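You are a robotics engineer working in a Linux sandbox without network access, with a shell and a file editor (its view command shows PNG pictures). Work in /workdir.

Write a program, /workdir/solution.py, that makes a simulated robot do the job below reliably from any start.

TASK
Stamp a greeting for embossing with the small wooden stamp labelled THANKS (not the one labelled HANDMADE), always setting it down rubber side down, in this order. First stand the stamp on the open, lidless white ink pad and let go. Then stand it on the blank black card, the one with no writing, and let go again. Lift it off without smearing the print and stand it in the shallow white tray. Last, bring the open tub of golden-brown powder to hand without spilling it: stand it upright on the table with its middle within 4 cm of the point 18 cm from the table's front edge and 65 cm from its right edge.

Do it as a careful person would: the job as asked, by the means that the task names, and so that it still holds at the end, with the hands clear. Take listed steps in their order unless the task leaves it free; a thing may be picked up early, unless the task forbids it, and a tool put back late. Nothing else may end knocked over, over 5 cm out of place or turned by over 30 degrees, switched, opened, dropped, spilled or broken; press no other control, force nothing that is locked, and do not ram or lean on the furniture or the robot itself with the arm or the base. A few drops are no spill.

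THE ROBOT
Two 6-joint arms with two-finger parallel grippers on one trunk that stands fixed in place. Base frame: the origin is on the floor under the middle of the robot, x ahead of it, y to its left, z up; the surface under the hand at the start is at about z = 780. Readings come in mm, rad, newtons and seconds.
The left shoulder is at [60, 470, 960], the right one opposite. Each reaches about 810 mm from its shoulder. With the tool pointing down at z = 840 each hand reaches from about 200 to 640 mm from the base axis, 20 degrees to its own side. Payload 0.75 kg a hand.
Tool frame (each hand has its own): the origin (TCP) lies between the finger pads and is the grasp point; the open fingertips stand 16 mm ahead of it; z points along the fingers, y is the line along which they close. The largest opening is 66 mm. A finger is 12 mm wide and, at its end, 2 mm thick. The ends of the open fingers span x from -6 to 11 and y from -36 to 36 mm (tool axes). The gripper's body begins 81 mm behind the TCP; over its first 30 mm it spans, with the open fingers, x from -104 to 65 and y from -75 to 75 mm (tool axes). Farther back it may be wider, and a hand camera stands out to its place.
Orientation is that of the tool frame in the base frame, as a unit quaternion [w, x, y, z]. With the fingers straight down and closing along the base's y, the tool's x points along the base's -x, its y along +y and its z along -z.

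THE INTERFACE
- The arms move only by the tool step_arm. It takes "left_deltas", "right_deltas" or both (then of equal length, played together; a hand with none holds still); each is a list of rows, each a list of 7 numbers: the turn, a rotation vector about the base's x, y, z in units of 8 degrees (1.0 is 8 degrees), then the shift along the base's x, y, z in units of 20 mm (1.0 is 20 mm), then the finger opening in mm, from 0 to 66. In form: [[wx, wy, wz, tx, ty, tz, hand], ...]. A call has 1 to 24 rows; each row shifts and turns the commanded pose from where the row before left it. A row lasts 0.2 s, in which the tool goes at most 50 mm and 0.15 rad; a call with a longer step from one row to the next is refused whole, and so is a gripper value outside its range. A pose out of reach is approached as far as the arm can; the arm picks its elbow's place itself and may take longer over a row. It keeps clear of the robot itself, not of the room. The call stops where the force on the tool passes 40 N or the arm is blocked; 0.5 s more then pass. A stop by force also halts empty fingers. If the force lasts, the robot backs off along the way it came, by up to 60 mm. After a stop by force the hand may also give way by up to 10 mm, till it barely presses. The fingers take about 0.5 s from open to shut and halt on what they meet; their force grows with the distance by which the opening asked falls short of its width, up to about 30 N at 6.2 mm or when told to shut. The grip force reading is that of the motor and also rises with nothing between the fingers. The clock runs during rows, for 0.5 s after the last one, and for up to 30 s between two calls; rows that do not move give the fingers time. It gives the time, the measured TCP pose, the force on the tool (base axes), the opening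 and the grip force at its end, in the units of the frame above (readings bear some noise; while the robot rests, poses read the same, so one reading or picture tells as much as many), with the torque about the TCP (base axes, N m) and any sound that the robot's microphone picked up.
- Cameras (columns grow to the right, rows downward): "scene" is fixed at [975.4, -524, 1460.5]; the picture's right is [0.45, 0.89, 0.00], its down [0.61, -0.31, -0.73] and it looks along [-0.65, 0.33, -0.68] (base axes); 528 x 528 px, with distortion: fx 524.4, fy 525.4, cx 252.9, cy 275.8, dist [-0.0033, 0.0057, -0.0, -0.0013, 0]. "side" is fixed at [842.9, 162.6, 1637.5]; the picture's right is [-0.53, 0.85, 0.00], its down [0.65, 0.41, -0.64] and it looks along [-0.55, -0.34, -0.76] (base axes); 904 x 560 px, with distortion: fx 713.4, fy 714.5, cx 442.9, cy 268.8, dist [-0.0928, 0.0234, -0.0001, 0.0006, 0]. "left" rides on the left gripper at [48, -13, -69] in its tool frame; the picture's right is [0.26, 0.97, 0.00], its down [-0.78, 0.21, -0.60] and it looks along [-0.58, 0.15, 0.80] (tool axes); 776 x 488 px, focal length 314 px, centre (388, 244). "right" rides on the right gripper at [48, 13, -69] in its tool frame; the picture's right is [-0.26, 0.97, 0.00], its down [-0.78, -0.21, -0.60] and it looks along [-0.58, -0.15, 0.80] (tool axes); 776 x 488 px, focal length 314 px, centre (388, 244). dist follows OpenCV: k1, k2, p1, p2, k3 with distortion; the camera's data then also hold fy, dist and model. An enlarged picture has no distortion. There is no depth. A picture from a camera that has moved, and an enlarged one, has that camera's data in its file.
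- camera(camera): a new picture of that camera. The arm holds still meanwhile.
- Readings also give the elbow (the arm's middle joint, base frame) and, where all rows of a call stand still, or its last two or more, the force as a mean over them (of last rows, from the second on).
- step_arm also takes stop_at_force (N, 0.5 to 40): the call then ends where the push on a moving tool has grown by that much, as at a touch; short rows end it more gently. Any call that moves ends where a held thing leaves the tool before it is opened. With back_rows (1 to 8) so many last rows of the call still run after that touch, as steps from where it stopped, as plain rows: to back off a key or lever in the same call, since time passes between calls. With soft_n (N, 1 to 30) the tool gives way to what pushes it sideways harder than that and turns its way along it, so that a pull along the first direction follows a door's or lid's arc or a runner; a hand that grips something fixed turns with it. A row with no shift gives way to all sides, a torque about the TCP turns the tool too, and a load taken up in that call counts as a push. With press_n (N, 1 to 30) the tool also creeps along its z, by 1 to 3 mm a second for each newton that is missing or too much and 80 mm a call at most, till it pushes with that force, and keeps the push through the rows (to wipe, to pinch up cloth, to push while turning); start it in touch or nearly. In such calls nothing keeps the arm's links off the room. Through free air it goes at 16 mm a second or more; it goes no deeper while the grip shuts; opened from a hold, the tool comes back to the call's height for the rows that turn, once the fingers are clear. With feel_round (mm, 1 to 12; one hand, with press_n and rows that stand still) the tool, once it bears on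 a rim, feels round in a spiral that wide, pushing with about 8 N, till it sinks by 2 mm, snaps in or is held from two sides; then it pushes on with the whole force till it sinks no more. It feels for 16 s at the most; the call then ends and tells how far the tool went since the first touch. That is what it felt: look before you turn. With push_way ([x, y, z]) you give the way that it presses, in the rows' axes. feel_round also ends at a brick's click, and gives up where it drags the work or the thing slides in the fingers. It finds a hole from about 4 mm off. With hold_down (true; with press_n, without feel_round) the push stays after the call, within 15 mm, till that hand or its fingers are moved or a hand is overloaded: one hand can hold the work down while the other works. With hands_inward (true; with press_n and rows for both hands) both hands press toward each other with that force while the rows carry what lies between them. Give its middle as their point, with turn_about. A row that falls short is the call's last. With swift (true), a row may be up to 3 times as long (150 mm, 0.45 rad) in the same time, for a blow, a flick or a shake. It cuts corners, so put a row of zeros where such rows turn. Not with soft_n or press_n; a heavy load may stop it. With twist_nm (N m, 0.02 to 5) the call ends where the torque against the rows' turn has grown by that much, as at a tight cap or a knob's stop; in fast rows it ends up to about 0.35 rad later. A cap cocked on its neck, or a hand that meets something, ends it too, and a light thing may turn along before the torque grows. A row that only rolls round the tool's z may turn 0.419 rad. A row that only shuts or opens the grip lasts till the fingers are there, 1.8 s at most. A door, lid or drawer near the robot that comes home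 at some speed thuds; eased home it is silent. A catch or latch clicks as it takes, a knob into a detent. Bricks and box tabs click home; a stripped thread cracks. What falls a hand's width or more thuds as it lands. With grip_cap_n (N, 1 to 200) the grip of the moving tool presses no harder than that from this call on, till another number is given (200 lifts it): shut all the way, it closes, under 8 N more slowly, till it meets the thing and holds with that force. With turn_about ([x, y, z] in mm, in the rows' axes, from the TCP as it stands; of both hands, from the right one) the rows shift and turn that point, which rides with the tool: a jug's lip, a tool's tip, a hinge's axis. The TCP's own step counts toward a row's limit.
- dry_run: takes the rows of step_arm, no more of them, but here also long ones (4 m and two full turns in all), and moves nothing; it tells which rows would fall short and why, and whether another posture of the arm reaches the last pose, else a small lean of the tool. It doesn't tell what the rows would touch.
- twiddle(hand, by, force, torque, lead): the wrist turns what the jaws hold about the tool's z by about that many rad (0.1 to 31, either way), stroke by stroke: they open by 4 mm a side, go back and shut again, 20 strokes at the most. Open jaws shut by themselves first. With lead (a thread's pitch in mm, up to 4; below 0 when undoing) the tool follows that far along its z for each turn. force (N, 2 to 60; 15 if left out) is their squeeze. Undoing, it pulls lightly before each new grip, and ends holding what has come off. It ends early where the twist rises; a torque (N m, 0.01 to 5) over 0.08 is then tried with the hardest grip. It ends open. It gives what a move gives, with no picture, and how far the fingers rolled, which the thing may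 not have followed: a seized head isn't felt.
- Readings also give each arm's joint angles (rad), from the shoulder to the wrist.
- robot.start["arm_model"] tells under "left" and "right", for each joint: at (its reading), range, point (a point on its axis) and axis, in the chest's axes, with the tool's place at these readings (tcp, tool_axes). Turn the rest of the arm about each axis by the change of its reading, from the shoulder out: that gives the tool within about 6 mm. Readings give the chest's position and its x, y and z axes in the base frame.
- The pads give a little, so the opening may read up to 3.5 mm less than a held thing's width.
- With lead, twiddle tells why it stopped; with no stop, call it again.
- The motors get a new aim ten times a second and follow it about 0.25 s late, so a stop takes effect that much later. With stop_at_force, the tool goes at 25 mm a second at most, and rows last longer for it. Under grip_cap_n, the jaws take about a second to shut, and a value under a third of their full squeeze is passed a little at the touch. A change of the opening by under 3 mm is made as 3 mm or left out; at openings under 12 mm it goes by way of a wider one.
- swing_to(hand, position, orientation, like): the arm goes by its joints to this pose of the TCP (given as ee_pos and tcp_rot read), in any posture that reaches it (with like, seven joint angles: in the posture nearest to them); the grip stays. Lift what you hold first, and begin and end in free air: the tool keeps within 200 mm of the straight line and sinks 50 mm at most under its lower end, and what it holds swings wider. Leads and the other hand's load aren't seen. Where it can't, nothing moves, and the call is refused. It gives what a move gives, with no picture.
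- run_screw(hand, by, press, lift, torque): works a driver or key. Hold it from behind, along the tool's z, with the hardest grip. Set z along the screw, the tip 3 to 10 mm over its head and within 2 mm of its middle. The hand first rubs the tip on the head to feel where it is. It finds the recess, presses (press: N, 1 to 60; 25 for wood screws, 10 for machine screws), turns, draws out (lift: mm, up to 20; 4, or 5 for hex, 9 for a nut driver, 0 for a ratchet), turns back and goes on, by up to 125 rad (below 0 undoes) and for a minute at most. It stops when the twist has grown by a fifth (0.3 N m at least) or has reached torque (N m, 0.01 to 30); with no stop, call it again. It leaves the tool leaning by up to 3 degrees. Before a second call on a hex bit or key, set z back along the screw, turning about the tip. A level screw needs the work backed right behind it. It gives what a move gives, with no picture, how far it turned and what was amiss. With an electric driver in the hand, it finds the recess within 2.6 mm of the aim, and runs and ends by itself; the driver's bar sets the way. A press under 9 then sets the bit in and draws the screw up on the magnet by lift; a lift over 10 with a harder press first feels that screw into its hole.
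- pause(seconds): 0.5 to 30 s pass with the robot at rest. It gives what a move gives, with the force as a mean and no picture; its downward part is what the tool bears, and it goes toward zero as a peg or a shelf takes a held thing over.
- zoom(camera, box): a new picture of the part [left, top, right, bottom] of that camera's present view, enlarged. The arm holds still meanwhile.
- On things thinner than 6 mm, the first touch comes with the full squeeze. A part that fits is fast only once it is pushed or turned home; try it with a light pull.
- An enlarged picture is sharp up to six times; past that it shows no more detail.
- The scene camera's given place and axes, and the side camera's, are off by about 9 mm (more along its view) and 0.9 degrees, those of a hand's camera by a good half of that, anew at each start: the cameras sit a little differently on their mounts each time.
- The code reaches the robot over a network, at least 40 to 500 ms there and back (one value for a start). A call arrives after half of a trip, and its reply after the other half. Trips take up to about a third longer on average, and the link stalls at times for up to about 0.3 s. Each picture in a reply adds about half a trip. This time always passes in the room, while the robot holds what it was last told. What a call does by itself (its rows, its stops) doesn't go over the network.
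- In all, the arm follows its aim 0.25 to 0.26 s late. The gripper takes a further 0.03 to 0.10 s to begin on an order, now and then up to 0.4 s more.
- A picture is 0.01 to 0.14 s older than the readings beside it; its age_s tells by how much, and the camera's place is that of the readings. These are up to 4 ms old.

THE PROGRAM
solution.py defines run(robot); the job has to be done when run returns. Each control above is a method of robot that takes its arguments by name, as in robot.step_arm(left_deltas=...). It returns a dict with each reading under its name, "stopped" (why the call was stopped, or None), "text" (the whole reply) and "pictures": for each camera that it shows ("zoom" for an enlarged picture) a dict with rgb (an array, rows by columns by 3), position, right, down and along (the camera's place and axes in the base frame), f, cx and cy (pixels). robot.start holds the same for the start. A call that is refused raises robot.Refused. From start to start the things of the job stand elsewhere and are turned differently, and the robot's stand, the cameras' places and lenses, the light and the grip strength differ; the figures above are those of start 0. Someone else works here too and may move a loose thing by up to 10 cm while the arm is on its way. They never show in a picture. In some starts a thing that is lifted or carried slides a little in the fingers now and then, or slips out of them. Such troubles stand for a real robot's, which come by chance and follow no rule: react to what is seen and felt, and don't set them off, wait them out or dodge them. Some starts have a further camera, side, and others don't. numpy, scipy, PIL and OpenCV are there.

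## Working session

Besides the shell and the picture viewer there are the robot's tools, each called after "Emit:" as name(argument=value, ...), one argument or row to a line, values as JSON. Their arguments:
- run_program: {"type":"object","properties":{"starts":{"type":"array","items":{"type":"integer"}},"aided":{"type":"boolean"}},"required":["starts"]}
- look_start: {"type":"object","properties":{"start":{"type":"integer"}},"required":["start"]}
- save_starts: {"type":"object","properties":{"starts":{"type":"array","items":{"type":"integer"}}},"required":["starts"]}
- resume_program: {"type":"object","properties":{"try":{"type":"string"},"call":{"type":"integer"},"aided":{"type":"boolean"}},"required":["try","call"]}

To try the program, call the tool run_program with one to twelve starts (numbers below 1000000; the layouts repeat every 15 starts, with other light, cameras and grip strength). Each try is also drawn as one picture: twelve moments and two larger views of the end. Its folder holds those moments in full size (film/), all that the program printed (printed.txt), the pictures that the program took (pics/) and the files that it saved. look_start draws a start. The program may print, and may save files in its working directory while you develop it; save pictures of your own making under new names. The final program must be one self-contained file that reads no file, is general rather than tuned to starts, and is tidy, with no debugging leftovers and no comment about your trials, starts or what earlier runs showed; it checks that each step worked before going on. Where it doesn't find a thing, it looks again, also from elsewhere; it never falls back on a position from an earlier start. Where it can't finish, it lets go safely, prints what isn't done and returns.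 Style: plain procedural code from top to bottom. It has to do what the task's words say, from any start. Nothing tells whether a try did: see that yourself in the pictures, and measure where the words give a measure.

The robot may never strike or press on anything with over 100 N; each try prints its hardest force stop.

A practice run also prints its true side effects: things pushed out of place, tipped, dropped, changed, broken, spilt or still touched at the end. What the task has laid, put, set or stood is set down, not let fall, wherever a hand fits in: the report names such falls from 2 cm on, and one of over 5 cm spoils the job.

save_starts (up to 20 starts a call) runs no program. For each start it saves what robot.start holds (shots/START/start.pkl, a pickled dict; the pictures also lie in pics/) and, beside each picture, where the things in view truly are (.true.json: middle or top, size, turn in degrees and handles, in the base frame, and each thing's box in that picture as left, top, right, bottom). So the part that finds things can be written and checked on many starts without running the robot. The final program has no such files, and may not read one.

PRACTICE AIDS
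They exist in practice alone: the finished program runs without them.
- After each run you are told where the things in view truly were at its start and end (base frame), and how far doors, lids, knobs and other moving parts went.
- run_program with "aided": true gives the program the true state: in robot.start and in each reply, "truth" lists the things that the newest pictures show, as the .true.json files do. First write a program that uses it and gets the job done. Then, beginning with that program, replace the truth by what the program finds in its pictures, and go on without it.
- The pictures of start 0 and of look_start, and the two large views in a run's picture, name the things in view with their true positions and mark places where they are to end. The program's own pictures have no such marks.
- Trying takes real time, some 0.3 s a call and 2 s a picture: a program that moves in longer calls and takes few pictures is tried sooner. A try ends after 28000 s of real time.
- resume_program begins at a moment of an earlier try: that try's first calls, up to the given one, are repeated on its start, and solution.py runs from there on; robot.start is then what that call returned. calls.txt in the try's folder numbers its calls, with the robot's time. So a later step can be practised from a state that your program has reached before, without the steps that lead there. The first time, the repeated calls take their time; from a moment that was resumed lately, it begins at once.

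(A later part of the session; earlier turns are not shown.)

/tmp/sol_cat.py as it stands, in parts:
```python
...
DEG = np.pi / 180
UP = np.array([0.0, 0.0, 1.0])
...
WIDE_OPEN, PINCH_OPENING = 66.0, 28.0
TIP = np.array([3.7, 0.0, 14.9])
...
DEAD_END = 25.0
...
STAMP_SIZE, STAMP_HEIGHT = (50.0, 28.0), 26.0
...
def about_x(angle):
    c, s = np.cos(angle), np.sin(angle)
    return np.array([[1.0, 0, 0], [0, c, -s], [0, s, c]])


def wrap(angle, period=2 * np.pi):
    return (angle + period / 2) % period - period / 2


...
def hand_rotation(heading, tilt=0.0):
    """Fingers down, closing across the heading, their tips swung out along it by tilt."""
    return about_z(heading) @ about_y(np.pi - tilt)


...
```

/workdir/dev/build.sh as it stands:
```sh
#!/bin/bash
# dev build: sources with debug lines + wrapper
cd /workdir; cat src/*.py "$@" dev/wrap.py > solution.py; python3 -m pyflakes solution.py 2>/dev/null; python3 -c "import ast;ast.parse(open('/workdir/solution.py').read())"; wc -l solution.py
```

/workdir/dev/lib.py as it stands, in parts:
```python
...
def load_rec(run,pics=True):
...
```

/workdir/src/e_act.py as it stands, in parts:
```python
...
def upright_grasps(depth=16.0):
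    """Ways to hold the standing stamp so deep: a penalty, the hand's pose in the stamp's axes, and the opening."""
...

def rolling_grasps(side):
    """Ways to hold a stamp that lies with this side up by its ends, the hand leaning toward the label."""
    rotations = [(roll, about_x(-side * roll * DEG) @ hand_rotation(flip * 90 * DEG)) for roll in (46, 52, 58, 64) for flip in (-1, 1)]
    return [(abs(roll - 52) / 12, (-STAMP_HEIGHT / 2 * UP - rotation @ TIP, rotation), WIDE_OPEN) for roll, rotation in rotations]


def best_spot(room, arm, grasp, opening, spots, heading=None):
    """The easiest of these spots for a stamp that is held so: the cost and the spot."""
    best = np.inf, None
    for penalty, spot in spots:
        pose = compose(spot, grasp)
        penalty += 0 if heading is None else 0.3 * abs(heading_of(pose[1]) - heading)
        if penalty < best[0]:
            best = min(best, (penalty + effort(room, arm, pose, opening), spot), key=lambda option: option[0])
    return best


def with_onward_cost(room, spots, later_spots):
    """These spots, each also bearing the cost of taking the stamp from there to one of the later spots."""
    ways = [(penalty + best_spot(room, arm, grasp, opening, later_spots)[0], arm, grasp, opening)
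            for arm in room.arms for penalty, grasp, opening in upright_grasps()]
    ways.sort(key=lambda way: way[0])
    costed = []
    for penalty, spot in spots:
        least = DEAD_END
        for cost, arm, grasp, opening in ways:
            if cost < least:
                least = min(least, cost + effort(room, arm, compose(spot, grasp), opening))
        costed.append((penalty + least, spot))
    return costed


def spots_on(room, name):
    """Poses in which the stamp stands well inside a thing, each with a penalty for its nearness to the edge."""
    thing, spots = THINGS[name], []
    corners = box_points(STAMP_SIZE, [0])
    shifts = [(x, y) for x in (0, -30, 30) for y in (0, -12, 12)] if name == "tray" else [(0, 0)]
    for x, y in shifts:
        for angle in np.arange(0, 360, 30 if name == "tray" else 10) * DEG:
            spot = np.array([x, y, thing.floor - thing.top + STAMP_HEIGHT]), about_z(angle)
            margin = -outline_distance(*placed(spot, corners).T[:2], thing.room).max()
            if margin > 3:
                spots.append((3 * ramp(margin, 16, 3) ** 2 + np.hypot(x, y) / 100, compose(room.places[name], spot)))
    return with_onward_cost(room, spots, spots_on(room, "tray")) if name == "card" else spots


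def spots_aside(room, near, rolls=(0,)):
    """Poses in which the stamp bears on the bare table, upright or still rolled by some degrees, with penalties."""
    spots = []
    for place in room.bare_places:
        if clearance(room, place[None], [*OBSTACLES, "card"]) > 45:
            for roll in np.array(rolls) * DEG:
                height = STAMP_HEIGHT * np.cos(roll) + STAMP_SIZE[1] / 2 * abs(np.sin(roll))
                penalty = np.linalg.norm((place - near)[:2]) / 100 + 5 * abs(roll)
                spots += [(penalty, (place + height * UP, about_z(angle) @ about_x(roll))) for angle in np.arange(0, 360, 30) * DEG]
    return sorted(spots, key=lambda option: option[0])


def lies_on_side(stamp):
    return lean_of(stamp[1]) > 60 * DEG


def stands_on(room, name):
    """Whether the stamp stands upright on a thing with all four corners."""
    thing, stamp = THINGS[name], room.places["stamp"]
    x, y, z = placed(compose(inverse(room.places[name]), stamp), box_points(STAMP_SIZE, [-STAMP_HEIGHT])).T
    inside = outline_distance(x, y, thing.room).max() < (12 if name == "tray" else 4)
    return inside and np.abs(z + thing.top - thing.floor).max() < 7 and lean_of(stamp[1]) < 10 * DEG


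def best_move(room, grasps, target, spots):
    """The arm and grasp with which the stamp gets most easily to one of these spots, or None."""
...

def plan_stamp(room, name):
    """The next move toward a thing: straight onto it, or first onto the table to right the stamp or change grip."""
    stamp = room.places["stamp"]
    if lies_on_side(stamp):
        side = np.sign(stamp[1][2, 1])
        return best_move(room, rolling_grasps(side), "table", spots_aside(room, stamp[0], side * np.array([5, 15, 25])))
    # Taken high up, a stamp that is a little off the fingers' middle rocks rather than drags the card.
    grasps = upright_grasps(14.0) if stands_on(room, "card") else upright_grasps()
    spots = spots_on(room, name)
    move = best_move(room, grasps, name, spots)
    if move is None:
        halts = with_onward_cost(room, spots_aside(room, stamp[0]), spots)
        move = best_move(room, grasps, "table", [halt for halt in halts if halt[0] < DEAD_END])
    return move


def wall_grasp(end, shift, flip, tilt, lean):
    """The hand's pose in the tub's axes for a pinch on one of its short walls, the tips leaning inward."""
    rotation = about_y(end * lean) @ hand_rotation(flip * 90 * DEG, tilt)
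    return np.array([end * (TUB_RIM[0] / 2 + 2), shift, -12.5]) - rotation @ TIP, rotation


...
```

View /workdir/pics/v.png

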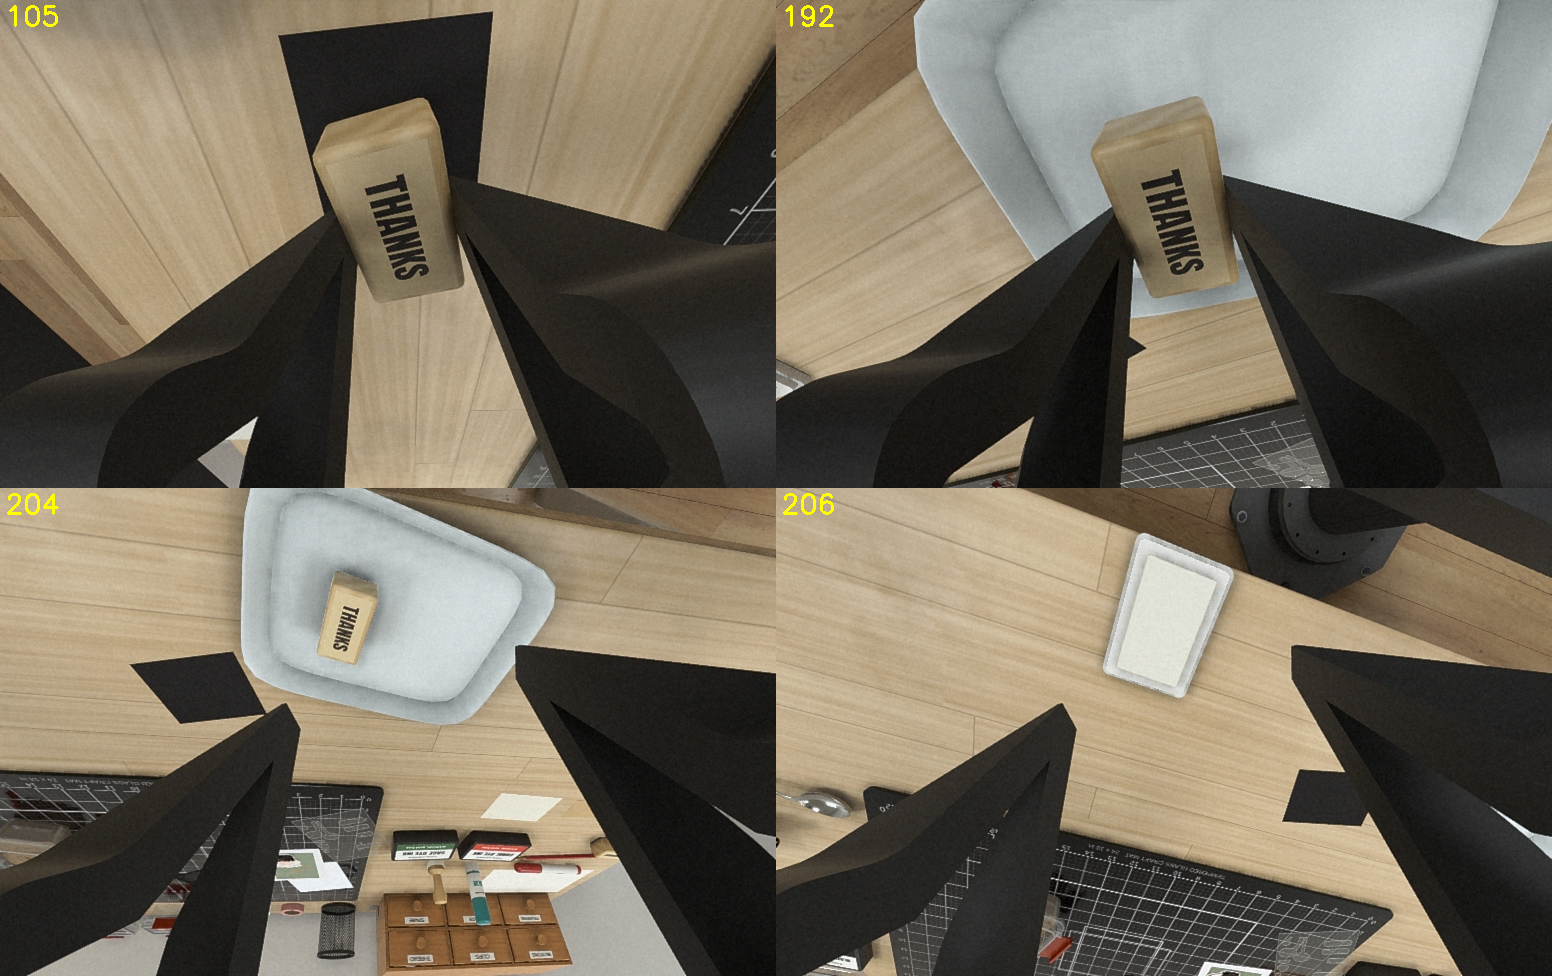

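```bash
cd /workdir; cat dev/x_card.py | head -60; cat runs/023_start12/dbg.txt | cut -c1-200 | tail -32; echo; cat runs/023_start8/dbg.txt | cut -c1-200 | sed -n 18,75p
```

```text
def do_job(arms, steps):
    room = take_stock(arms)
    stand_stamp_on(room, 'pad')
    rng = np.random.default_rng(int(room.goal[0] * 100))
    spots = [(0, s) for p, s in spots_on(room, 'card') if abs(wrap(heading_of(s[1]) - heading_of(room.places['card'][1]), np.pi / 2)) < 25 * DEG]
    for cyc in range(21):
        opts = []
        for arm in arms:
            for pen, grasp, opening in upright_grasps(14.0):
                c = pen + effort(room, arm, compose(room.places['stamp'], grasp), opening)
                if c < 5 and opening < 60:
                    c += best_spot(room, arm, grasp, opening, spots)[0]
                    if c < 6: opts.append((c, arm, grasp, opening))
        opts = [o for o in opts if o[1].side == ('left' if cyc > 10 else 'right')] or opts
        c, arm, grasp, opening = opts[rng.integers(len(opts))]
        dbg('CYCLE', cyc, arm.side, 180 - lean_of(grasp[1]) / DEG, c)
        move_stamp(room, SimpleNamespace(arm=arm, grasp=grasp, opening=opening, target='card', spots=spots))
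        st = read_stamp(snap(arm), room.places['stamp'])
        if st is not None: room.places['stamp'] = levelled(st)
        else: seek(room, 'stamp', arms)
[42 t=66] topple 0.0
[47 t=106] label 0.995 [ 390.58 -232.97  805.66] -77.231 1.775
[47 t=106] centre [ 0.56  0.31 61.9 ] 0.561
[49 t=108] label 0.994 [ 390.63 -232.86  805.63] -77.359 1.715
[49 t=108] centre [-2.17  0.91 20.73] 0.091
[51 t=110] label 0.996 [ 390.71 -232.96  805.76] -77.404 0.905
[51 t=110] centre [-0.84  0.28  1.97] -0.26
[57 t=116] slack 5
[57 t=116] poised 1.079 -0.734
[58 t=119] light 49.8
[60 t=122] VAR 0
[60 t=122] # grasped 49.0 TRUE [399.0, -235.0, 802.0] -78.0 1
[65 t=135] # rolled TRUE [397.0, -237.0, 804.0] -68.0 65
[68 t=140] # toppled TRUE [385.0, -239.0, 794.0] -70.0 90
[71 t=144] find stamp False 0.735 (array([ 360.27, -238.15,  834.6 ]), np.float64(-74.78556209664542), np.float64(48.29263999250418))
[71 t=144] find stamp True 0.732 (array([ 360.22, -238.14,  835.04]), np.float64(-74.67000841888766), np.float64(49.11047239778072))
[73 t=149] find stamp False 0.709 (array([ 492.97, -102.73,  807.95]), np.float64(99.96704707064558), np.float64(7.883378147756822))
[73 t=149] find stamp True 0.953 (array([ 368.16, -241.72,  793.4 ]), np.float64(58.05258816849327), np.float64(90.61093158213579))
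[73 t=149] seek True
[73 t=149] plan table inf None
[75 t=155] find stamp False 0.696 (array([ 361.34, -240.49,  817.54]), np.float64(-97.41553516850495), np.float64(48.0308083908258))
[75 t=155] find stamp True 0.743 (array([ 313.83, -138.84,  841.73]), np.float64(-91.65582419627498), np.float64(95.10480371336205))
[77 t=160] find stamp False 0.716 (array([ 486.37, -106.36,  812.43]), np.float64(-81.82392148229977), np.float64(6.709362950841743))
[77 t=160] find stamp True 0.955 (array([ 368.5 , -241.91,  793.36]), np.float64(60.02174260302267), np.float64(90.63571323211737))
[79 t=165] find pad 0.934 1.0 [274. -78. 795.] 8.5
[81 t=168] find card 0.993 1.0 [394.  -18.  780.4] 94.0
[84 t=176] find tray 0.984 0.833 [406. 162. 801.] 138.5
[87 t=184] find tub 0.971 1.0 [ 598. -196.  822.] 74.0
[87 t=184] rim 0.501 [ 595.  -196.5  826. ]
[87 t=184] plan table inf None
[87 t=184] result False
[88 t=189] real time 290.607 cpu 53.644

[59 t=116] slack 5
[59 t=116] poised -1.046 -0.635
[60 t=119] light 49.7
[62 t=122] VAR 0
[62 t=122] # grasped 48.9 TRUE [374.0, -286.0, 801.0] -44.0 1
[68 t=137] # rolled TRUE [373.0, -286.0, 804.0] -39.0 65
[71 t=142] # toppled TRUE [369.0, -295.0, 794.0] -35.0 90
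[74 t=146] find stamp False 0.715 (array([ 457.17, -161.11,  820.09]), np.float64(-98.45382361604283), np.float64(21.80747699160963))
[74 t=146] find stamp True 0.704 (array([ 382.76, -281.3 ,  790.87]), np.float64(153.26817918565754), np.float64(21.665939574836248))
[76 t=150] find stamp False 0.699 (array([ 452.9 , -186.74,  812.17]), np.float64(-63.51297036279906), np.float64(25.000305000105918))
[76 t=150] find stamp True 0.889 (array([ 366.99, -305.27,  790.01]), np.float64(59.99369189617173), np.float64(90.44901907317407))
[78 t=156] find stamp False 0.701 (array([ 379.58, -284.68,  825.74]), np.float64(152.195973385236), np.float64(63.619662861574895))
[78 t=156] find stamp True 0.717 (array([ 373.88, -308.31,  849.63]), np.float64(-12.104346772409833), np.float64(65.70789286478833))
[80 t=161] find stamp False 0.677 (array([ 461.41, -230.74,  813.08]), np.float64(-92.94551883311232), np.float64(18.052439533689423))
[80 t=161] find stamp True 0.943 (array([ 365.23, -304.77,  793.06]), np.float64(-168.35184014352765), np.float64(90.99533699988241))
[80 t=161] seek True
[80 t=161] plan table 5.158 ('right', 55, 64, 66.0)
[83 t=168] centre [ 3.16 -0.68 63.01] -0.003
[84 t=170] centre [ 1.42 -0.86 24.75] -0.269
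[85 t=172] centre [16.32  6.91 14.37] -0.338
[86 t=173] centre [ 2.42 -0.22 24.19] -0.975
[87 t=175] STOPPED stopped in row 5 (right hand): the force on the tool passed its limit at 40 N (the readings are from after the stop); the commanded pose is now the measured one
[87 t=175] # delivered False TRUE [417.0, -326.0, 794.0] -40.0 90
[91 t=179] label 0.293 [ 354.11 -302.55  793.31] 68.312 93.958
[91 t=179] # released TRUE [417.0, -326.0, 794.0] -40.0 90
[94 t=184] find stamp False 0.7 (array([ 459.91, -272.62,  813.96]), np.float64(88.44512739331951), np.float64(19.89722583623312))
[94 t=184] find stamp True 0.713 (array([ 463.81, -158.23,  808.99]), np.float64(-156.4604453593975), np.float64(95.71740054750262))
[96 t=190] find stamp False 0.736 (array([ 454.77, -160.69,  811.02]), np.float64(95.01036818320377), np.float64(8.44123319963729))
[96 t=190] find stamp True 0.732 (array([ 462.09, -156.86,  803.15]), np.float64(-9.387552671735605), np.float64(93.33067032768386))
[98 t=196] find stamp False 0.697 (array([ 419.74, -308.63,  804.87]), np.float64(144.7913738973407), np.float64(38.30358906582119))
[98 t=196] find stamp True 0.697 (array([ 419.78, -308.43,  803.19]), np.float64(146.16775117876105), np.float64(38.63409655887305))
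[100 t=202] find stamp False 0.669 (array([ 464.14, -228.02,  808.28]), np.float64(-93.12063451301985), np.float64(15.737800943379916))
[100 t=202] find stamp True 0.941 (array([ 412.15, -336.  ,  793.42]), np.float64(131.41984887521502), np.float64(91.4690033178004))
[102 t=208] find pad 0.91 0.997 [ 292. -182.  795.] 167.0
[102 t=208] plan table 3.697 ('right', 49, 58, 66.0)
[105 t=214] centre [ 2.52 -0.62 63.52] 0.403
[106 t=216] centre [ 0.42  0.47 23.83] 0.044
[107 t=218] centre [-1.04 -1.65  3.49] -0.017
[108 t=219] centre [-0.29 -0.31 -0.11] 0.057
[114 t=225] slack 5
[114 t=225] poised -0.837 0.519
[115 t=227] light 49.7
[117 t=230] VAR 0
[117 t=230] # grasped 48.9 TRUE [420.0, -325.0, 803.0] -40.0 91
[118 t=230] label 0.993 [ 415.58 -334.5   802.32] 114.495 92.156
[118 t=230] slid [-0.6  -0.52  0.14] [-0.3  -0.06 -0.07] 48.9
[123 t=240] label 0.994 [ 408.78 -350.03  835.52] -29.657 15.098
[123 t=240] slid [ 0.    0.01 -0.  ] [-0.13  0.15 -0.08] 48.9
[125 t=244] touch -0.255 short -0.314
[126 t=245] touch -0.655 short 3.6
[127 t=247] touch -0.939 short 7.316
[128 t=248] # delivered True TRUE [409.0, -345.0, 796.0] -29.0 13
[132 t=254] label 0.994 [ 414.01 -343.27  805.79] -29.058 1.684
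[132 t=254] # released TRUE [411.0, -343.0, 793.0] -29.0 0
[135 t=259] find pad 0.91 1.0 [ 292. -182.  795.] 167.0
[135 t=259] plan pad 0.834 ('right', -29, 0, 50.0)
[139 t=266] label 0.993 [ 415.11 -343.71  805.03] -29.167 1.764
[139 t=266] centre [ 2.52  2.28 63.66] 0.31
```

```bash
cd /workdir/dev; cat tr.py lib.py | head -80; python3 - <<'E'
from lib import *
np.set_printoptions(suppress=True,precision=2,linewidth=200)
st,log=load_rec('/workdir/runs/023_start8',pics=False)
for i in range(82,89):
    n,k,r=log[i-1]
    T={t['name']:t for t in r.get('truth') or []}
    print(i,n,len(k.get('right_deltas',[])),r.get('right_ee_pos'),r.get('right_joint angles'),r.get('right_wrist_force'),T.get('thanks wood stamp',{}).get('centre'))
    if n=='step_arm': print(np.array(k['right_deltas']))
E
```

```text
# tr.py run from to : per call hand pose and true stamp / card
import sys; from lib import *
S=load_src()
st,log=load_rec('/workdir/runs/'+sys.argv[1],pics=False)
names=sys.argv[4:] or ['thanks wood stamp','blank black card']
for i in range(int(sys.argv[2]),min(int(sys.argv[3]),len(log)+1)):
    n,k,r=log[i-1]
    T={t['name']:t for t in r.get('truth') or []}
    tr=' '.join('%s%s y%s t%s'%(nm.split()[-1],[int(x) for x in T[nm]['centre']],T[nm].get('yaw',''),T[nm].get('tilt','')) for nm in names if nm in T)
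    if n=='step_arm':
        side='left' if 'left_deltas' in k else 'right'; rows=np.array(k[side+'_deltas'])
        p=S.read_pose(r,side)
        print(i,'%.0f'%r['time'],side[0],len(rows),'cmd',(rows[:,3:6].sum(0)*20).round(),'g',rows[-1,6].round(1),'pos',p[0],'w',r[side+'_gripper_width'],'Fz',r[side+'_wrist_force'][2],tr)
    else: print(i,n,tr)
import pickle,glob,cv2,numpy as np,types,sys,os
np.set_printoptions(suppress=True,precision=2,linewidth=200)
def load_src(files=None):
    m=types.ModuleType('sol'); src=''.join(open(f).read() for f in (files or sorted(glob.glob('/workdir/src/*.py'))))
    open('/tmp/sol_cat.py','w').write(src)
    exec(compile(src,'/tmp/sol_cat.py','exec'),m.__dict__); m.dbg=m.dbg_truth=m.dbg_cal=lambda *a:None; return m
def load_rec(run,pics=True):
    st,log=pickle.load(open(run+'/rec.pkl','rb'))
    if pics:
        rd=lambda f:cv2.imread(f)[:,:,::-1].copy()
        for c,p in st['pictures'].items(): p['rgb']=rd(f'{run}/pics/000_{c}.png')
        fs=[f for f in sorted(glob.glob(run+'/pics/*.png'),key=lambda f:int(os.path.basename(f).split('_')[0])) if not os.path.basename(f).startswith('000_')]
        k=0
        for n,kw,r in log:
            for c,p in r['pictures'].items(): p['rgb']=rd(fs[k]); p['file']=fs[k]; k+=1
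    return st,log
class Done(Exception): pass
class Replay:
    Refused=RuntimeError
    def __init__(s,run): s.start,s.log=load_rec(run); s.i=0
    def __getattr__(s,n):
        def g(**k):
            if n=='step_arm' and s.i<len(s.log) and s.log[s.i][0]!=n: return s.last
            while s.i<len(s.log) and s.log[s.i][0]=='step_arm' and n!='step_arm': s.last=s.log[s.i][2]; s.i+=1
            if s.i>=len(s.log) or s.log[s.i][0]!=n: raise Done(s.i)
            s.i+=1
            if n=='step_arm': s.last=s.log[s.i-1][2]
            return s.log[s.i-1][2]
        return g
def truth(st,log,upto=None):
    T={}
    for r in [st]+[l[2] for l in log[:upto]]:
        for t in r.get('truth') or []: T[t['name']]=t
    return T
82 step_arm 3 [352.5, -321.8, 862.7] [0.281, -0.028, 0.0, 2.433, 0.74, 0.475, -1.269] [1.7, -1.0, 6.0] [402.0, -336.0, 794.0]
[[-0.06 -0.01 -0.03  0.01 -0.06 -1.01 66.  ]
 [ 0.    0.    0.    0.    0.    0.   66.  ]
 [ 0.    0.    0.    0.    0.    0.   66.  ]]
83 step_arm 1 [352.3, -321.8, 862.5] [0.281, -0.028, 0.0, 2.433, 0.74, 0.475, -1.269] [1.3, -1.5, 6.3] [402.0, -336.0, 794.0]
[[ 0.  0.  0.  0.  0.  0. 66.]]
84 step_arm 6 [360.4, -308.8, 827.5] [0.319, 0.113, 0.0, 2.423, 0.958, 0.367, -1.478] [-10.2, -4.9, 8.2] [403.0, -335.0, 794.0]
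[[ 0.01  0.01  0.01  0.07  0.17 -0.46 66.  ]
 [ 0.01 -0.1   0.    0.37  0.24 -0.28 66.  ]
 [-0.02 -0.   -0.    0.1   0.16 -0.46 66.  ]
 [-0.02 -0.   -0.    0.09  0.15 -0.47 66.  ]
 [ 0.    0.    0.    0.    0.    0.   66.  ]
 [ 0.    0.    0.    0.    0.    0.   66.  ]]
85 step_arm 5 [375.8, -298.9, 825.5] [0.342, 0.152, 0.0, 2.398, 1.108, 0.316, -1.623] [-19.8, -12.4, 30.1] [418.0, -325.0, 794.0]
[[ 0.01 -0.01  0.02  0.09  0.15 -0.31 66.  ]
 [-0.02  0.01 -0.01  0.08  0.12 -0.34 66.  ]
 [-0.02  0.01 -0.01  0.08  0.12 -0.34 66.  ]
 [ 0.    0.    0.    0.    0.    0.   66.  ]
 [ 0.    0.    0.    0.    0.    0.   66.  ]]
86 step_arm 4 [361.6, -308.1, 827.5] [0.325, 0.117, 0.0, 2.417, 0.939, 0.363, -1.468] [10.0, 6.5, -2.7] [404.0, -334.0, 794.0]
[[ 0.1  -0.14  0.01 -0.14 -0.27  1.05 66.  ]
 [-0.08  0.2  -0.02 -0.38 -0.29  0.02 66.  ]
 [ 0.    0.    0.    0.    0.    0.   66.  ]
 [ 0.    0.    0.    0.    0.    0.   66.  ]]
87 step_arm 5 [374.1, -299.8, 825.9] [0.342, 0.147, 0.0, 2.396, 1.051, 0.321, -1.578] [0.0, 0.9, 1.4] [417.0, -326.0, 794.0]
[[-0.07  0.02  0.08  0.19  0.27 -0.65 66.  ]
 [-0.01  0.02 -0.04  0.05  0.1  -0.34 66.  ]
 [-0.01  0.02 -0.04  0.05  0.1  -0.34 66.  ]
 [ 0.    0.    0.    0.    0.    0.   66.  ]
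 [ 0.    0.    0.    0.    0.    0.   66.  ]]
88 step_arm 1 [374.0, -299.9, 826.0] [0.344, 0.147, 0.0, 2.396, 1.047, 0.321, -1.576] [0.3, 1.2, 0.1] [417.0, -326.0, 794.0]
[[ 0.  0.  0.  0.  0.  0. 66.]]
```

```bash
cd /workdir; cp -r src src_v4; python3 - <<'E'
p='src/e_act.py'; s=open(p).read()
a=s.index('def rolling_grasps'); b=s.index('def best_spot')
s=s[:a]+'''def side_grasps(side, rolls):
    """Ways to hold a stamp that lies with this side up by its ends, the hand so many degrees off the label's normal."""
    grasps = []
    for rank, roll in enumerate(rolls):
        for flip in (-1, 1):
            rotation = about_x(-side * roll * DEG) @ hand_rotation(flip * 90 * DEG)
            grasps.append((rank / 3, (-STAMP_HEIGHT / 2 * UP - rotation @ TIP, rotation), WIDE_OPEN))
    return grasps


'''+s[b:]
s=s.replace('''def with_onward_cost(room, spots, later_spots):
    """These spots, each also bearing the cost of taking the stamp from there to one of the later spots."""
    ways = [(penalty + best_spot(room, arm, grasp, opening, later_spots)[0], arm, grasp, opening)
            for arm in room.arms for penalty, grasp, opening in upright_grasps()]''','''def with_onward_cost(room, spots, grasps, later_spots):
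    """These spots, each also bearing the cost of taking the stamp from there to one of the later spots."""
    ways = [(penalty + best_spot(room, arm, grasp, opening, later_spots)[0], arm, grasp, opening)
            for arm in room.arms for penalty, grasp, opening in grasps]''')
s=s.replace('''with_onward_cost(room, spots, spots_on(room, "tray")) if''','''with_onward_cost(room, spots, upright_grasps(), spots_on(room, "tray")) if''')
a=s.index('def plan_stamp'); b=s.index('def wall_grasp')
s=s[:a]+'''def plan_stamp(room, name):
    """The next move toward a thing: straight onto it, or first onto the table to right the stamp or change grip."""
    stamp = room.places["stamp"]
    if lies_on_side(stamp):
        side = np.sign(stamp[1][2, 1])
        target, spots = "table", spots_aside(room, stamp[0], side * np.array([5, 15, 25]))
        grasps, first_grasps = side_grasps(side, (52, 58, 46, 64)), side_grasps(side, (90, 75, 105, 120))
        halts = spots_aside(room, stamp[0], [side * 90])
    else:
        target, spots = name, spots_on(room, name)
        # Taken high up, a stamp that is a little off the fingers' middle rocks rather than drags the card.
        grasps = first_grasps = upright_grasps(14.0) if stands_on(room, "card") else upright_grasps()
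        halts = spots_aside(room, stamp[0])
    move = best_move(room, grasps, target, spots)
    if move is None:
        halts = [halt for halt in with_onward_cost(room, halts, grasps, spots) if halt[0] < DEAD_END]
        move = best_move(room, first_grasps, "table", halts)
    return move


'''+s[b:]
s=s.replace('''penalty = np.linalg.norm((place - near)[:2]) / 100 + 5 * abs(roll)''','''penalty = np.linalg.norm((place - near)[:2]) / 100 + 5 * abs(wrap(roll, np.pi / 2))''')
s=s.replace('"""Poses in which the stamp bears on the bare table, upright or still rolled by some degrees, with penalties."""','"""Poses in which the stamp bears on the bare table, upright or rolled by so many degrees, with penalties."""')
open(p,'w').write(s)
E
dev/build.sh dev/x_topple.py
```

```text
1443 solution.py
```

Emit:
run_program(
  starts=[12,3,5,9],
  aided=true,
)

```text
start 12: the program ran to its end; ended at 780 s after 384 calls; force stops 2, the hardest at 46 N; side effects: thanks wood stamp tipped; picture: runs/025_start12/film.png
truly, at the start (base frame, mm): thanks wood stamp middle [396.0, -235.0, 793.0], turned -78.0 degrees; clear ink pad middle [282.0, -78.0, 787.0], turned -172.0 degrees; blank black card middle [400.0, -20.0, 780.0], its own corners [[365.0, 19.0, 780.0], [369.0, -63.0, 780.0], [435.0, -59.0, 780.0], [431.0, 23.0, 780.0]], 100% lying open; powder catch tray middle [413.0, 159.0, 791.0], turned 139.0 degrees; champagne powder tub middle [600.0, -200.0, 807.0], turned -16.0 degrees; table front strip top [375.0, -150.0, 780.0], turned -90.0 degrees; left clip middle [551.0, -186.0, 822.0], turned to 62.0 degrees (shut 0.0, open 95.0); powder spoon middle [550.0, -535.0, 787.0], turned 82.0 degrees; right clip middle [650.0, -215.0,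 816.0], turned to 96.0 degrees (shut 0.0, open 95.0); thank you stamp middle [600.0, 119.0, 788.0], turned -90.0 degrees; dandelion seed stamp middle [618.0, 56.0, 788.0], turned -90.0 degrees; love stamp middle [618.0, 127.0, 788.0], turned -90.0 degrees; big dandelion stamp middle [629.0, 69.0, 788.0], turned -90.0 degrees; second dandelion stamp middle [630.0, 88.0, 788.0], turned -90.0 degrees; heat tool switch middle [625.0, -654.0, 835.0], slid to 0.0 (shut 0.0, open 8.0)
truly, at the end (base frame, mm): thanks wood stamp middle [449.0, -158.0, 805.0], turned 154.0 degrees; clear ink pad middle [282.0, -78.0, 787.0], turned -172.0 degrees; blank black card middle [400.0, -20.0, 780.0], its own corners [[365.0, 19.0, 780.0], [369.0, -63.0, 780.0], [435.0, -59.0, 780.0], [431.0, 23.0, 780.0]], 100% lying open; powder catch tray middle [413.0, 159.0, 791.0], turned 139.0 degrees; champagne powder tub middle [608.0, -188.0, 807.0], turned -19.0 degrees; table front strip top [375.0, -150.0, 780.0], turned -90.0 degrees; blank cream card middle [565.0, 350.0, 780.0], its own corners [[535.0, 397.0, 780.0], [529.0, 307.0, 780.0], [595.0, 303.0, 780.0], [601.0, 392.0, 780.0]], 100% lying open; powder spoon middle [550.0, -535.0, 787.0], turned 82.0 degrees; heat tool switch middle [625.0, -654.0, 835.0], slid to 0.0 (shut 0.0, open 8.0); fine brush middle [535.0, -710.0, 785.0], turned -88.0 degrees; heat tool middle [625.0, -651.0, 805.0], turned -82.0 degrees; coral ink lid middle [670.0, 350.0, 793.0], turned -94.0 degrees; coral ink pad middle [670.0, 350.0, 787.0], turned -94.0 degrees; sage ink lid middle [670.0, 235.0, 793.0], turned -85.0 degrees; sage ink pad middle [670.0, 235.0, 787.0], turned -85.0 degrees
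truly, parts that move: left clip turns from 0 (shut) to 95 (open) degrees: 62 at the start, 62 to 62 on the way, 62 at the end; right clip turns from 0 (shut) to 95 (open) degrees: 96 at the start, 96 to 96 on the way, 96 at the end; heat tool switch slides from 0 (shut) to 8 (open) mm: 0 at the start, 0 to 0 on the way, 0 at the end
Not done: stand the stamp on the ink pad; stand it on the black card; stand it in the tray; fetch the tub.

start 3: the program ran to its end; ended at 182 s after 111 calls; force stops 0; side effects: none; picture: runs/025_start3/film.png
truly, at the start (base frame, mm): thanks wood stamp middle [433.0, -294.0, 793.0], turned -20.0 degrees; clear ink pad middle [371.0, -175.0, 787.0], turned -95.0 degrees; blank black card middle [450.0, -70.0, 780.0], its own corners [[415.0, -31.0, 780.0], [419.0, -113.0, 780.0], [485.0, -109.0, 780.0], [481.0, -27.0, 780.0]], 100% lying open; powder catch tray middle [386.0, 133.0, 791.0], turned -175.0 degrees; champagne powder tub middle [685.0, -322.0, 807.0], turned 163.0 degrees; table front strip top [425.0, -200.0, 780.0], turned -90.0 degrees; thank you stamp middle [650.0, 69.0, 788.0], turned -90.0 degrees; right clip middle [635.0, -307.0, 816.0], turned to 96.0 degrees (shut 0.0, open 95.0); powder spoon middle [600.0, -585.0, 787.0], turned 82.0 degrees; love stamp middle [668.0, 77.0, 788.0], turned -90.0 degrees; big dandelion stamp middle [679.0, 19.0, 788.0], turned -90.0 degrees; second dandelion stamp middle [680.0, 38.0, 788.0], turned -90.0 degrees; hello stamp middle [689.0, 91.0, 788.0], turned -90.0 degrees; clear stamp sheet middle [708.0, 67.0, 786.0], turned -66.0 degrees; small word stamp middle [715.0, 25.0, 788.0], turned -90.0 degrees; left clip middle [734.0, -337.0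, 822.0], turned to 62.0 degrees (shut 0.0, open 95.0)
truly, at the end (base frame, mm): thanks wood stamp middle [369.0, -175.0, 808.0], turned 85.0 degrees; clear ink pad middle [371.0, -176.0, 787.0], turned -94.0 degrees; blank black card middle [450.0, -70.0, 780.0], its own corners [[415.0, -31.0, 780.0], [419.0, -113.0, 780.0], [485.0, -109.0, 780.0], [481.0, -27.0, 780.0]], 100% lying open; powder catch tray middle [386.0, 133.0, 791.0], turned -175.0 degrees; champagne powder tub middle [685.0, -322.0, 807.0], turned 163.0 degrees; table front strip top [425.0, -200.0, 780.0], turned -90.0 degrees; powder spoon middle [600.0, -585.0, 787.0], turned 82.0 degrees; kraft gift tag middle [610.0, 415.0, 780.0], its own corners [[585.0, 441.0, 780.0], [590.0, 371.0, 780.0], [636.0, 375.0, 780.0], [631.0, 444.0, 780.0]], 100% lying open; white gift tag middle [610.0, 525.0, 780.0], its own corners [[590.0, 555.0, 780.0], [584.0, 485.0, 780.0], [629.0, 481.0, 780.0], [635.0, 551.0, 780.0]], 100% lying open; blank cream card middle [615.0, 300.0, 780.0], its own corners [[585.0, 347.0, 780.0], [579.0, 257.0, 780.0], [645.0, 253.0, 780.0], [651.0, 342.0, 780.0]], 100% lying open; right clip middle [635.0, -307.0, 816.0], turned to 96.0 degrees (shut 0.0, open 95.0); heat tool switch middle [675.0, -704.0, 835.0], slid to 0.0 (shut 0.0, open 8.0)
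truly, parts that move: right clip turns from 0 (shut) to 95 (open) degrees: 96 at the start, 96 to 96 on the way, 96 at the end; left clip turns from 0 (shut) to 95 (open) degrees: 62 at the start, 62 to 62 on the way, 62 at the end; heat tool switch slides from 0 (shut) to 8 (open) mm: 0 at the start, 0 to 0 on the way, 0 at the end
Not done: stand the stamp on the ink pad; stand it on the black card; stand it in the tray; fetch the tub.

start 5: the program ran to its end; ended at 302 s after 151 calls; force stops 0; side effects: none; picture: runs/025_start5/film.png
truly, at the start (base frame, mm): thanks wood stamp middle [494.0, -236.0, 793.0], turned -15.0 degrees; clear ink pad middle [289.0, -323.0, 787.0], turned 179.0 degrees; blank black card middle [400.0, -120.0, 780.0], its own corners [[365.0, -81.0, 780.0], [369.0, -163.0, 780.0], [435.0, -159.0, 780.0], [431.0, -77.0, 780.0]], 100% lying open; powder catch tray middle [314.0, 30.0, 791.0], turned -102.0 degrees; champagne powder tub middle [667.0, -381.0, 807.0], turned 71.0 degrees; table front strip top [375.0, -250.0, 780.0], turned -90.0 degrees; white gift tag middle [560.0, 475.0, 780.0], its own corners [[540.0, 505.0, 780.0], [534.0, 435.0, 780.0], [579.0, 431.0, 780.0], [585.0, 501.0, 780.0]], 100% lying open; kraft gift tag middle [560.0, 365.0, 780.0], its own corners [[535.0, 391.0, 780.0], [540.0, 321.0, 780.0], [586.0, 325.0, 780.0], [581.0, 394.0, 780.0]], 100% lying open; handmade wood stamp middle [660.0, 450.0, 793.0], turned -98.0 degrees; left clip middle [651.0, -429.0, 822.0], turned to 62.0 degrees (shut 0.0, open 95.0); powder spoon middle [550.0, -635.0, 787.0], turned 82.0 degrees; blank cream card middle [565.0, 250.0, 780.0], its own corners [[535.0, 297.0, 780.0],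 [529.0, 207.0, 780.0], [595.0, 203.0, 780.0], [601.0, 292.0, 780.0]], 100% lying open; right clip middle [684.0, -331.0, 816.0], turned to 96.0 degrees (shut 0.0, open 95.0); pencil middle [722.0, 410.0, 784.0], turned -84.0 degrees; coral ink lid middle [670.0, 250.0, 793.0], turned -94.0 degrees; coral ink pad middle [670.0, 250.0, 787.0], turned -94.0 degrees
truly, at the end (base frame, mm): thanks wood stamp middle [287.0, -325.0, 808.0], turned -2.0 degrees; clear ink pad middle [289.0, -323.0, 787.0], turned 179.0 degrees; blank black card middle [400.0, -120.0, 780.0], its own corners [[365.0, -81.0, 780.0], [369.0, -163.0, 780.0], [435.0, -159.0, 780.0], [431.0, -77.0, 780.0]], 100% lying open; powder catch tray middle [314.0, 30.0, 791.0], turned -102.0 degrees; champagne powder tub middle [667.0, -381.0, 807.0], turned 71.0 degrees; table front strip top [375.0, -250.0, 780.0], turned -90.0 degrees; white gift tag middle [560.0, 475.0, 780.0], its own corners [[540.0, 505.0, 780.0], [534.0, 435.0, 780.0], [579.0, 431.0, 780.0], [585.0, 501.0, 780.0]], 100% lying open; kraft gift tag middle [560.0, 365.0, 780.0], its own corners [[535.0, 391.0, 780.0], [540.0, 321.0, 780.0], [586.0, 325.0, 780.0], [581.0, 394.0, 780.0]], 100% lying open; powder spoon middle [550.0, -635.0, 787.0], turned 82.0 degrees; left clip middle [651.0, -429.0, 822.0], turned to 62.0 degrees (shut 0.0, open 95.0); blank cream card middle [565.0, 250.0, 780.0], its own corners [[535.0, 297.0, 780.0], [529.0, 207.0, 780.0], [595.0, 203.0, 780.0], [601.0, 292.0, 780.0]], 100% lying open; handmade wood stamp middle [660.0, 450.0, 793.0], turned -98.0 degrees; right clip middle [684.0, -331.0, 816.0], turned to 96.0 degrees (shut 0.0, open 95.0); heat tool switch middle [625.0, -754.0, 835.0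], slid to 0.0 (shut 0.0, open 8.0); coral ink lid middle [670.0, 250.0, 793.0], turned -94.0 degrees
truly, parts that move: left clip turns from 0 (shut) to 95 (open) degrees: 62 at the start, 62 to 62 on the way, 62 at the end; right clip turns from 0 (shut) to 95 (open) degrees: 96 at the start, 96 to 96 on the way, 96 at the end; heat tool switch slides from 0 (shut) to 8 (open) mm: 0 at the start, 0 to 0 on the way, 0 at the end
Not done: stand the stamp on the ink pad; stand it on the black card; stand it in the tray; fetch the tub.

start 9: the program ran to its end; ended at 290 s after 163 calls; force stops 0; side effects: none; picture: runs/025_start9/film.png
truly, at the start (base frame, mm): thanks wood stamp middle [521.0, -160.0, 793.0], turned -143.0 degrees; clear ink pad middle [335.0, -194.0, 787.0], turned -144.0 degrees; blank black card middle [450.0, -70.0, 780.0], its own corners [[415.0, -31.0, 780.0], [419.0, -113.0, 780.0], [485.0, -109.0, 780.0], [481.0, -27.0, 780.0]], 100% lying open; powder catch tray middle [467.0, 119.0, 791.0], turned 142.0 degrees; champagne powder tub middle [749.0, -272.0, 807.0], turned 75.0 degrees; table front strip top [425.0, -200.0, 780.0], turned -90.0 degrees; thank you stamp middle [650.0, 69.0, 788.0], turned -90.0 degrees; dandelion seed stamp middle [668.0, 6.0, 788.0], turned -90.0 degrees; love stamp middle [668.0, 77.0, 788.0], turned -90.0 degrees; powder spoon middle [600.0, -585.0, 787.0], turned 82.0 degrees; big dandelion stamp middle [679.0, 19.0, 788.0], turned -90.0 degrees; second dandelion stamp middle [680.0, 38.0, 788.0], turned -90.0 degrees; hello stamp middle [689.0, 91.0, 788.0], turned -90.0 degrees; left clip middle [736.0, -321.0, 822.0], turned to 62.0 degrees (shut 0.0, open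 95.0); clear stamp sheet middle [708.0, 67.0, 786.0], turned -66.0 degrees; wish stamp middle [726.0, 101.0, 788.0], turned -90.0 degrees
truly, at the end (base frame, mm): thanks wood stamp middle [333.0, -196.0, 808.0], turned -144.0 degrees; clear ink pad middle [335.0, -194.0, 787.0], turned -144.0 degrees; blank black card middle [450.0, -70.0, 780.0], its own corners [[415.0, -31.0, 780.0], [419.0, -113.0, 780.0], [485.0, -109.0, 780.0], [481.0, -27.0, 780.0]], 100% lying open; powder catch tray middle [467.0, 119.0, 791.0], turned 142.0 degrees; champagne powder tub middle [749.0, -272.0, 807.0], turned 75.0 degrees; table front strip top [425.0, -200.0, 780.0], turned -90.0 degrees; powder spoon middle [600.0, -585.0, 787.0], turned 82.0 degrees; kraft gift tag middle [610.0, 415.0, 780.0], its own corners [[585.0, 441.0, 780.0], [590.0, 371.0, 780.0], [636.0, 375.0, 780.0], [631.0, 445.0, 780.0]], 100% lying open; white gift tag middle [610.0, 525.0, 780.0], its own corners [[590.0, 555.0, 780.0], [583.0, 485.0, 780.0], [629.0, 481.0, 780.0], [635.0, 551.0, 780.0]], 100% lying open; blank cream card middle [615.0, 300.0, 780.0], its own corners [[585.0, 347.0, 780.0], [579.0, 257.0, 780.0], [645.0, 253.0, 780.0], [651.0, 343.0, 780.0]], 100% lying open
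truly, parts that move: left clip turns from 0 (shut) to 95 (open) degrees: 62 at the start, 62 to 62 on the way, 62 at the end; right clip turns from 0 (shut) to 95 (open) degrees: 96 at the start, 96 to 96 on the way, 96 at the end; heat tool switch slides from 0 (shut) to 8 (open) mm: 0 at the start, 0 to 0 on the way, 0 at the end
Not done: stand the stamp on the ink pad; stand it on the black card; stand it in the tray; fetch the tub.
```

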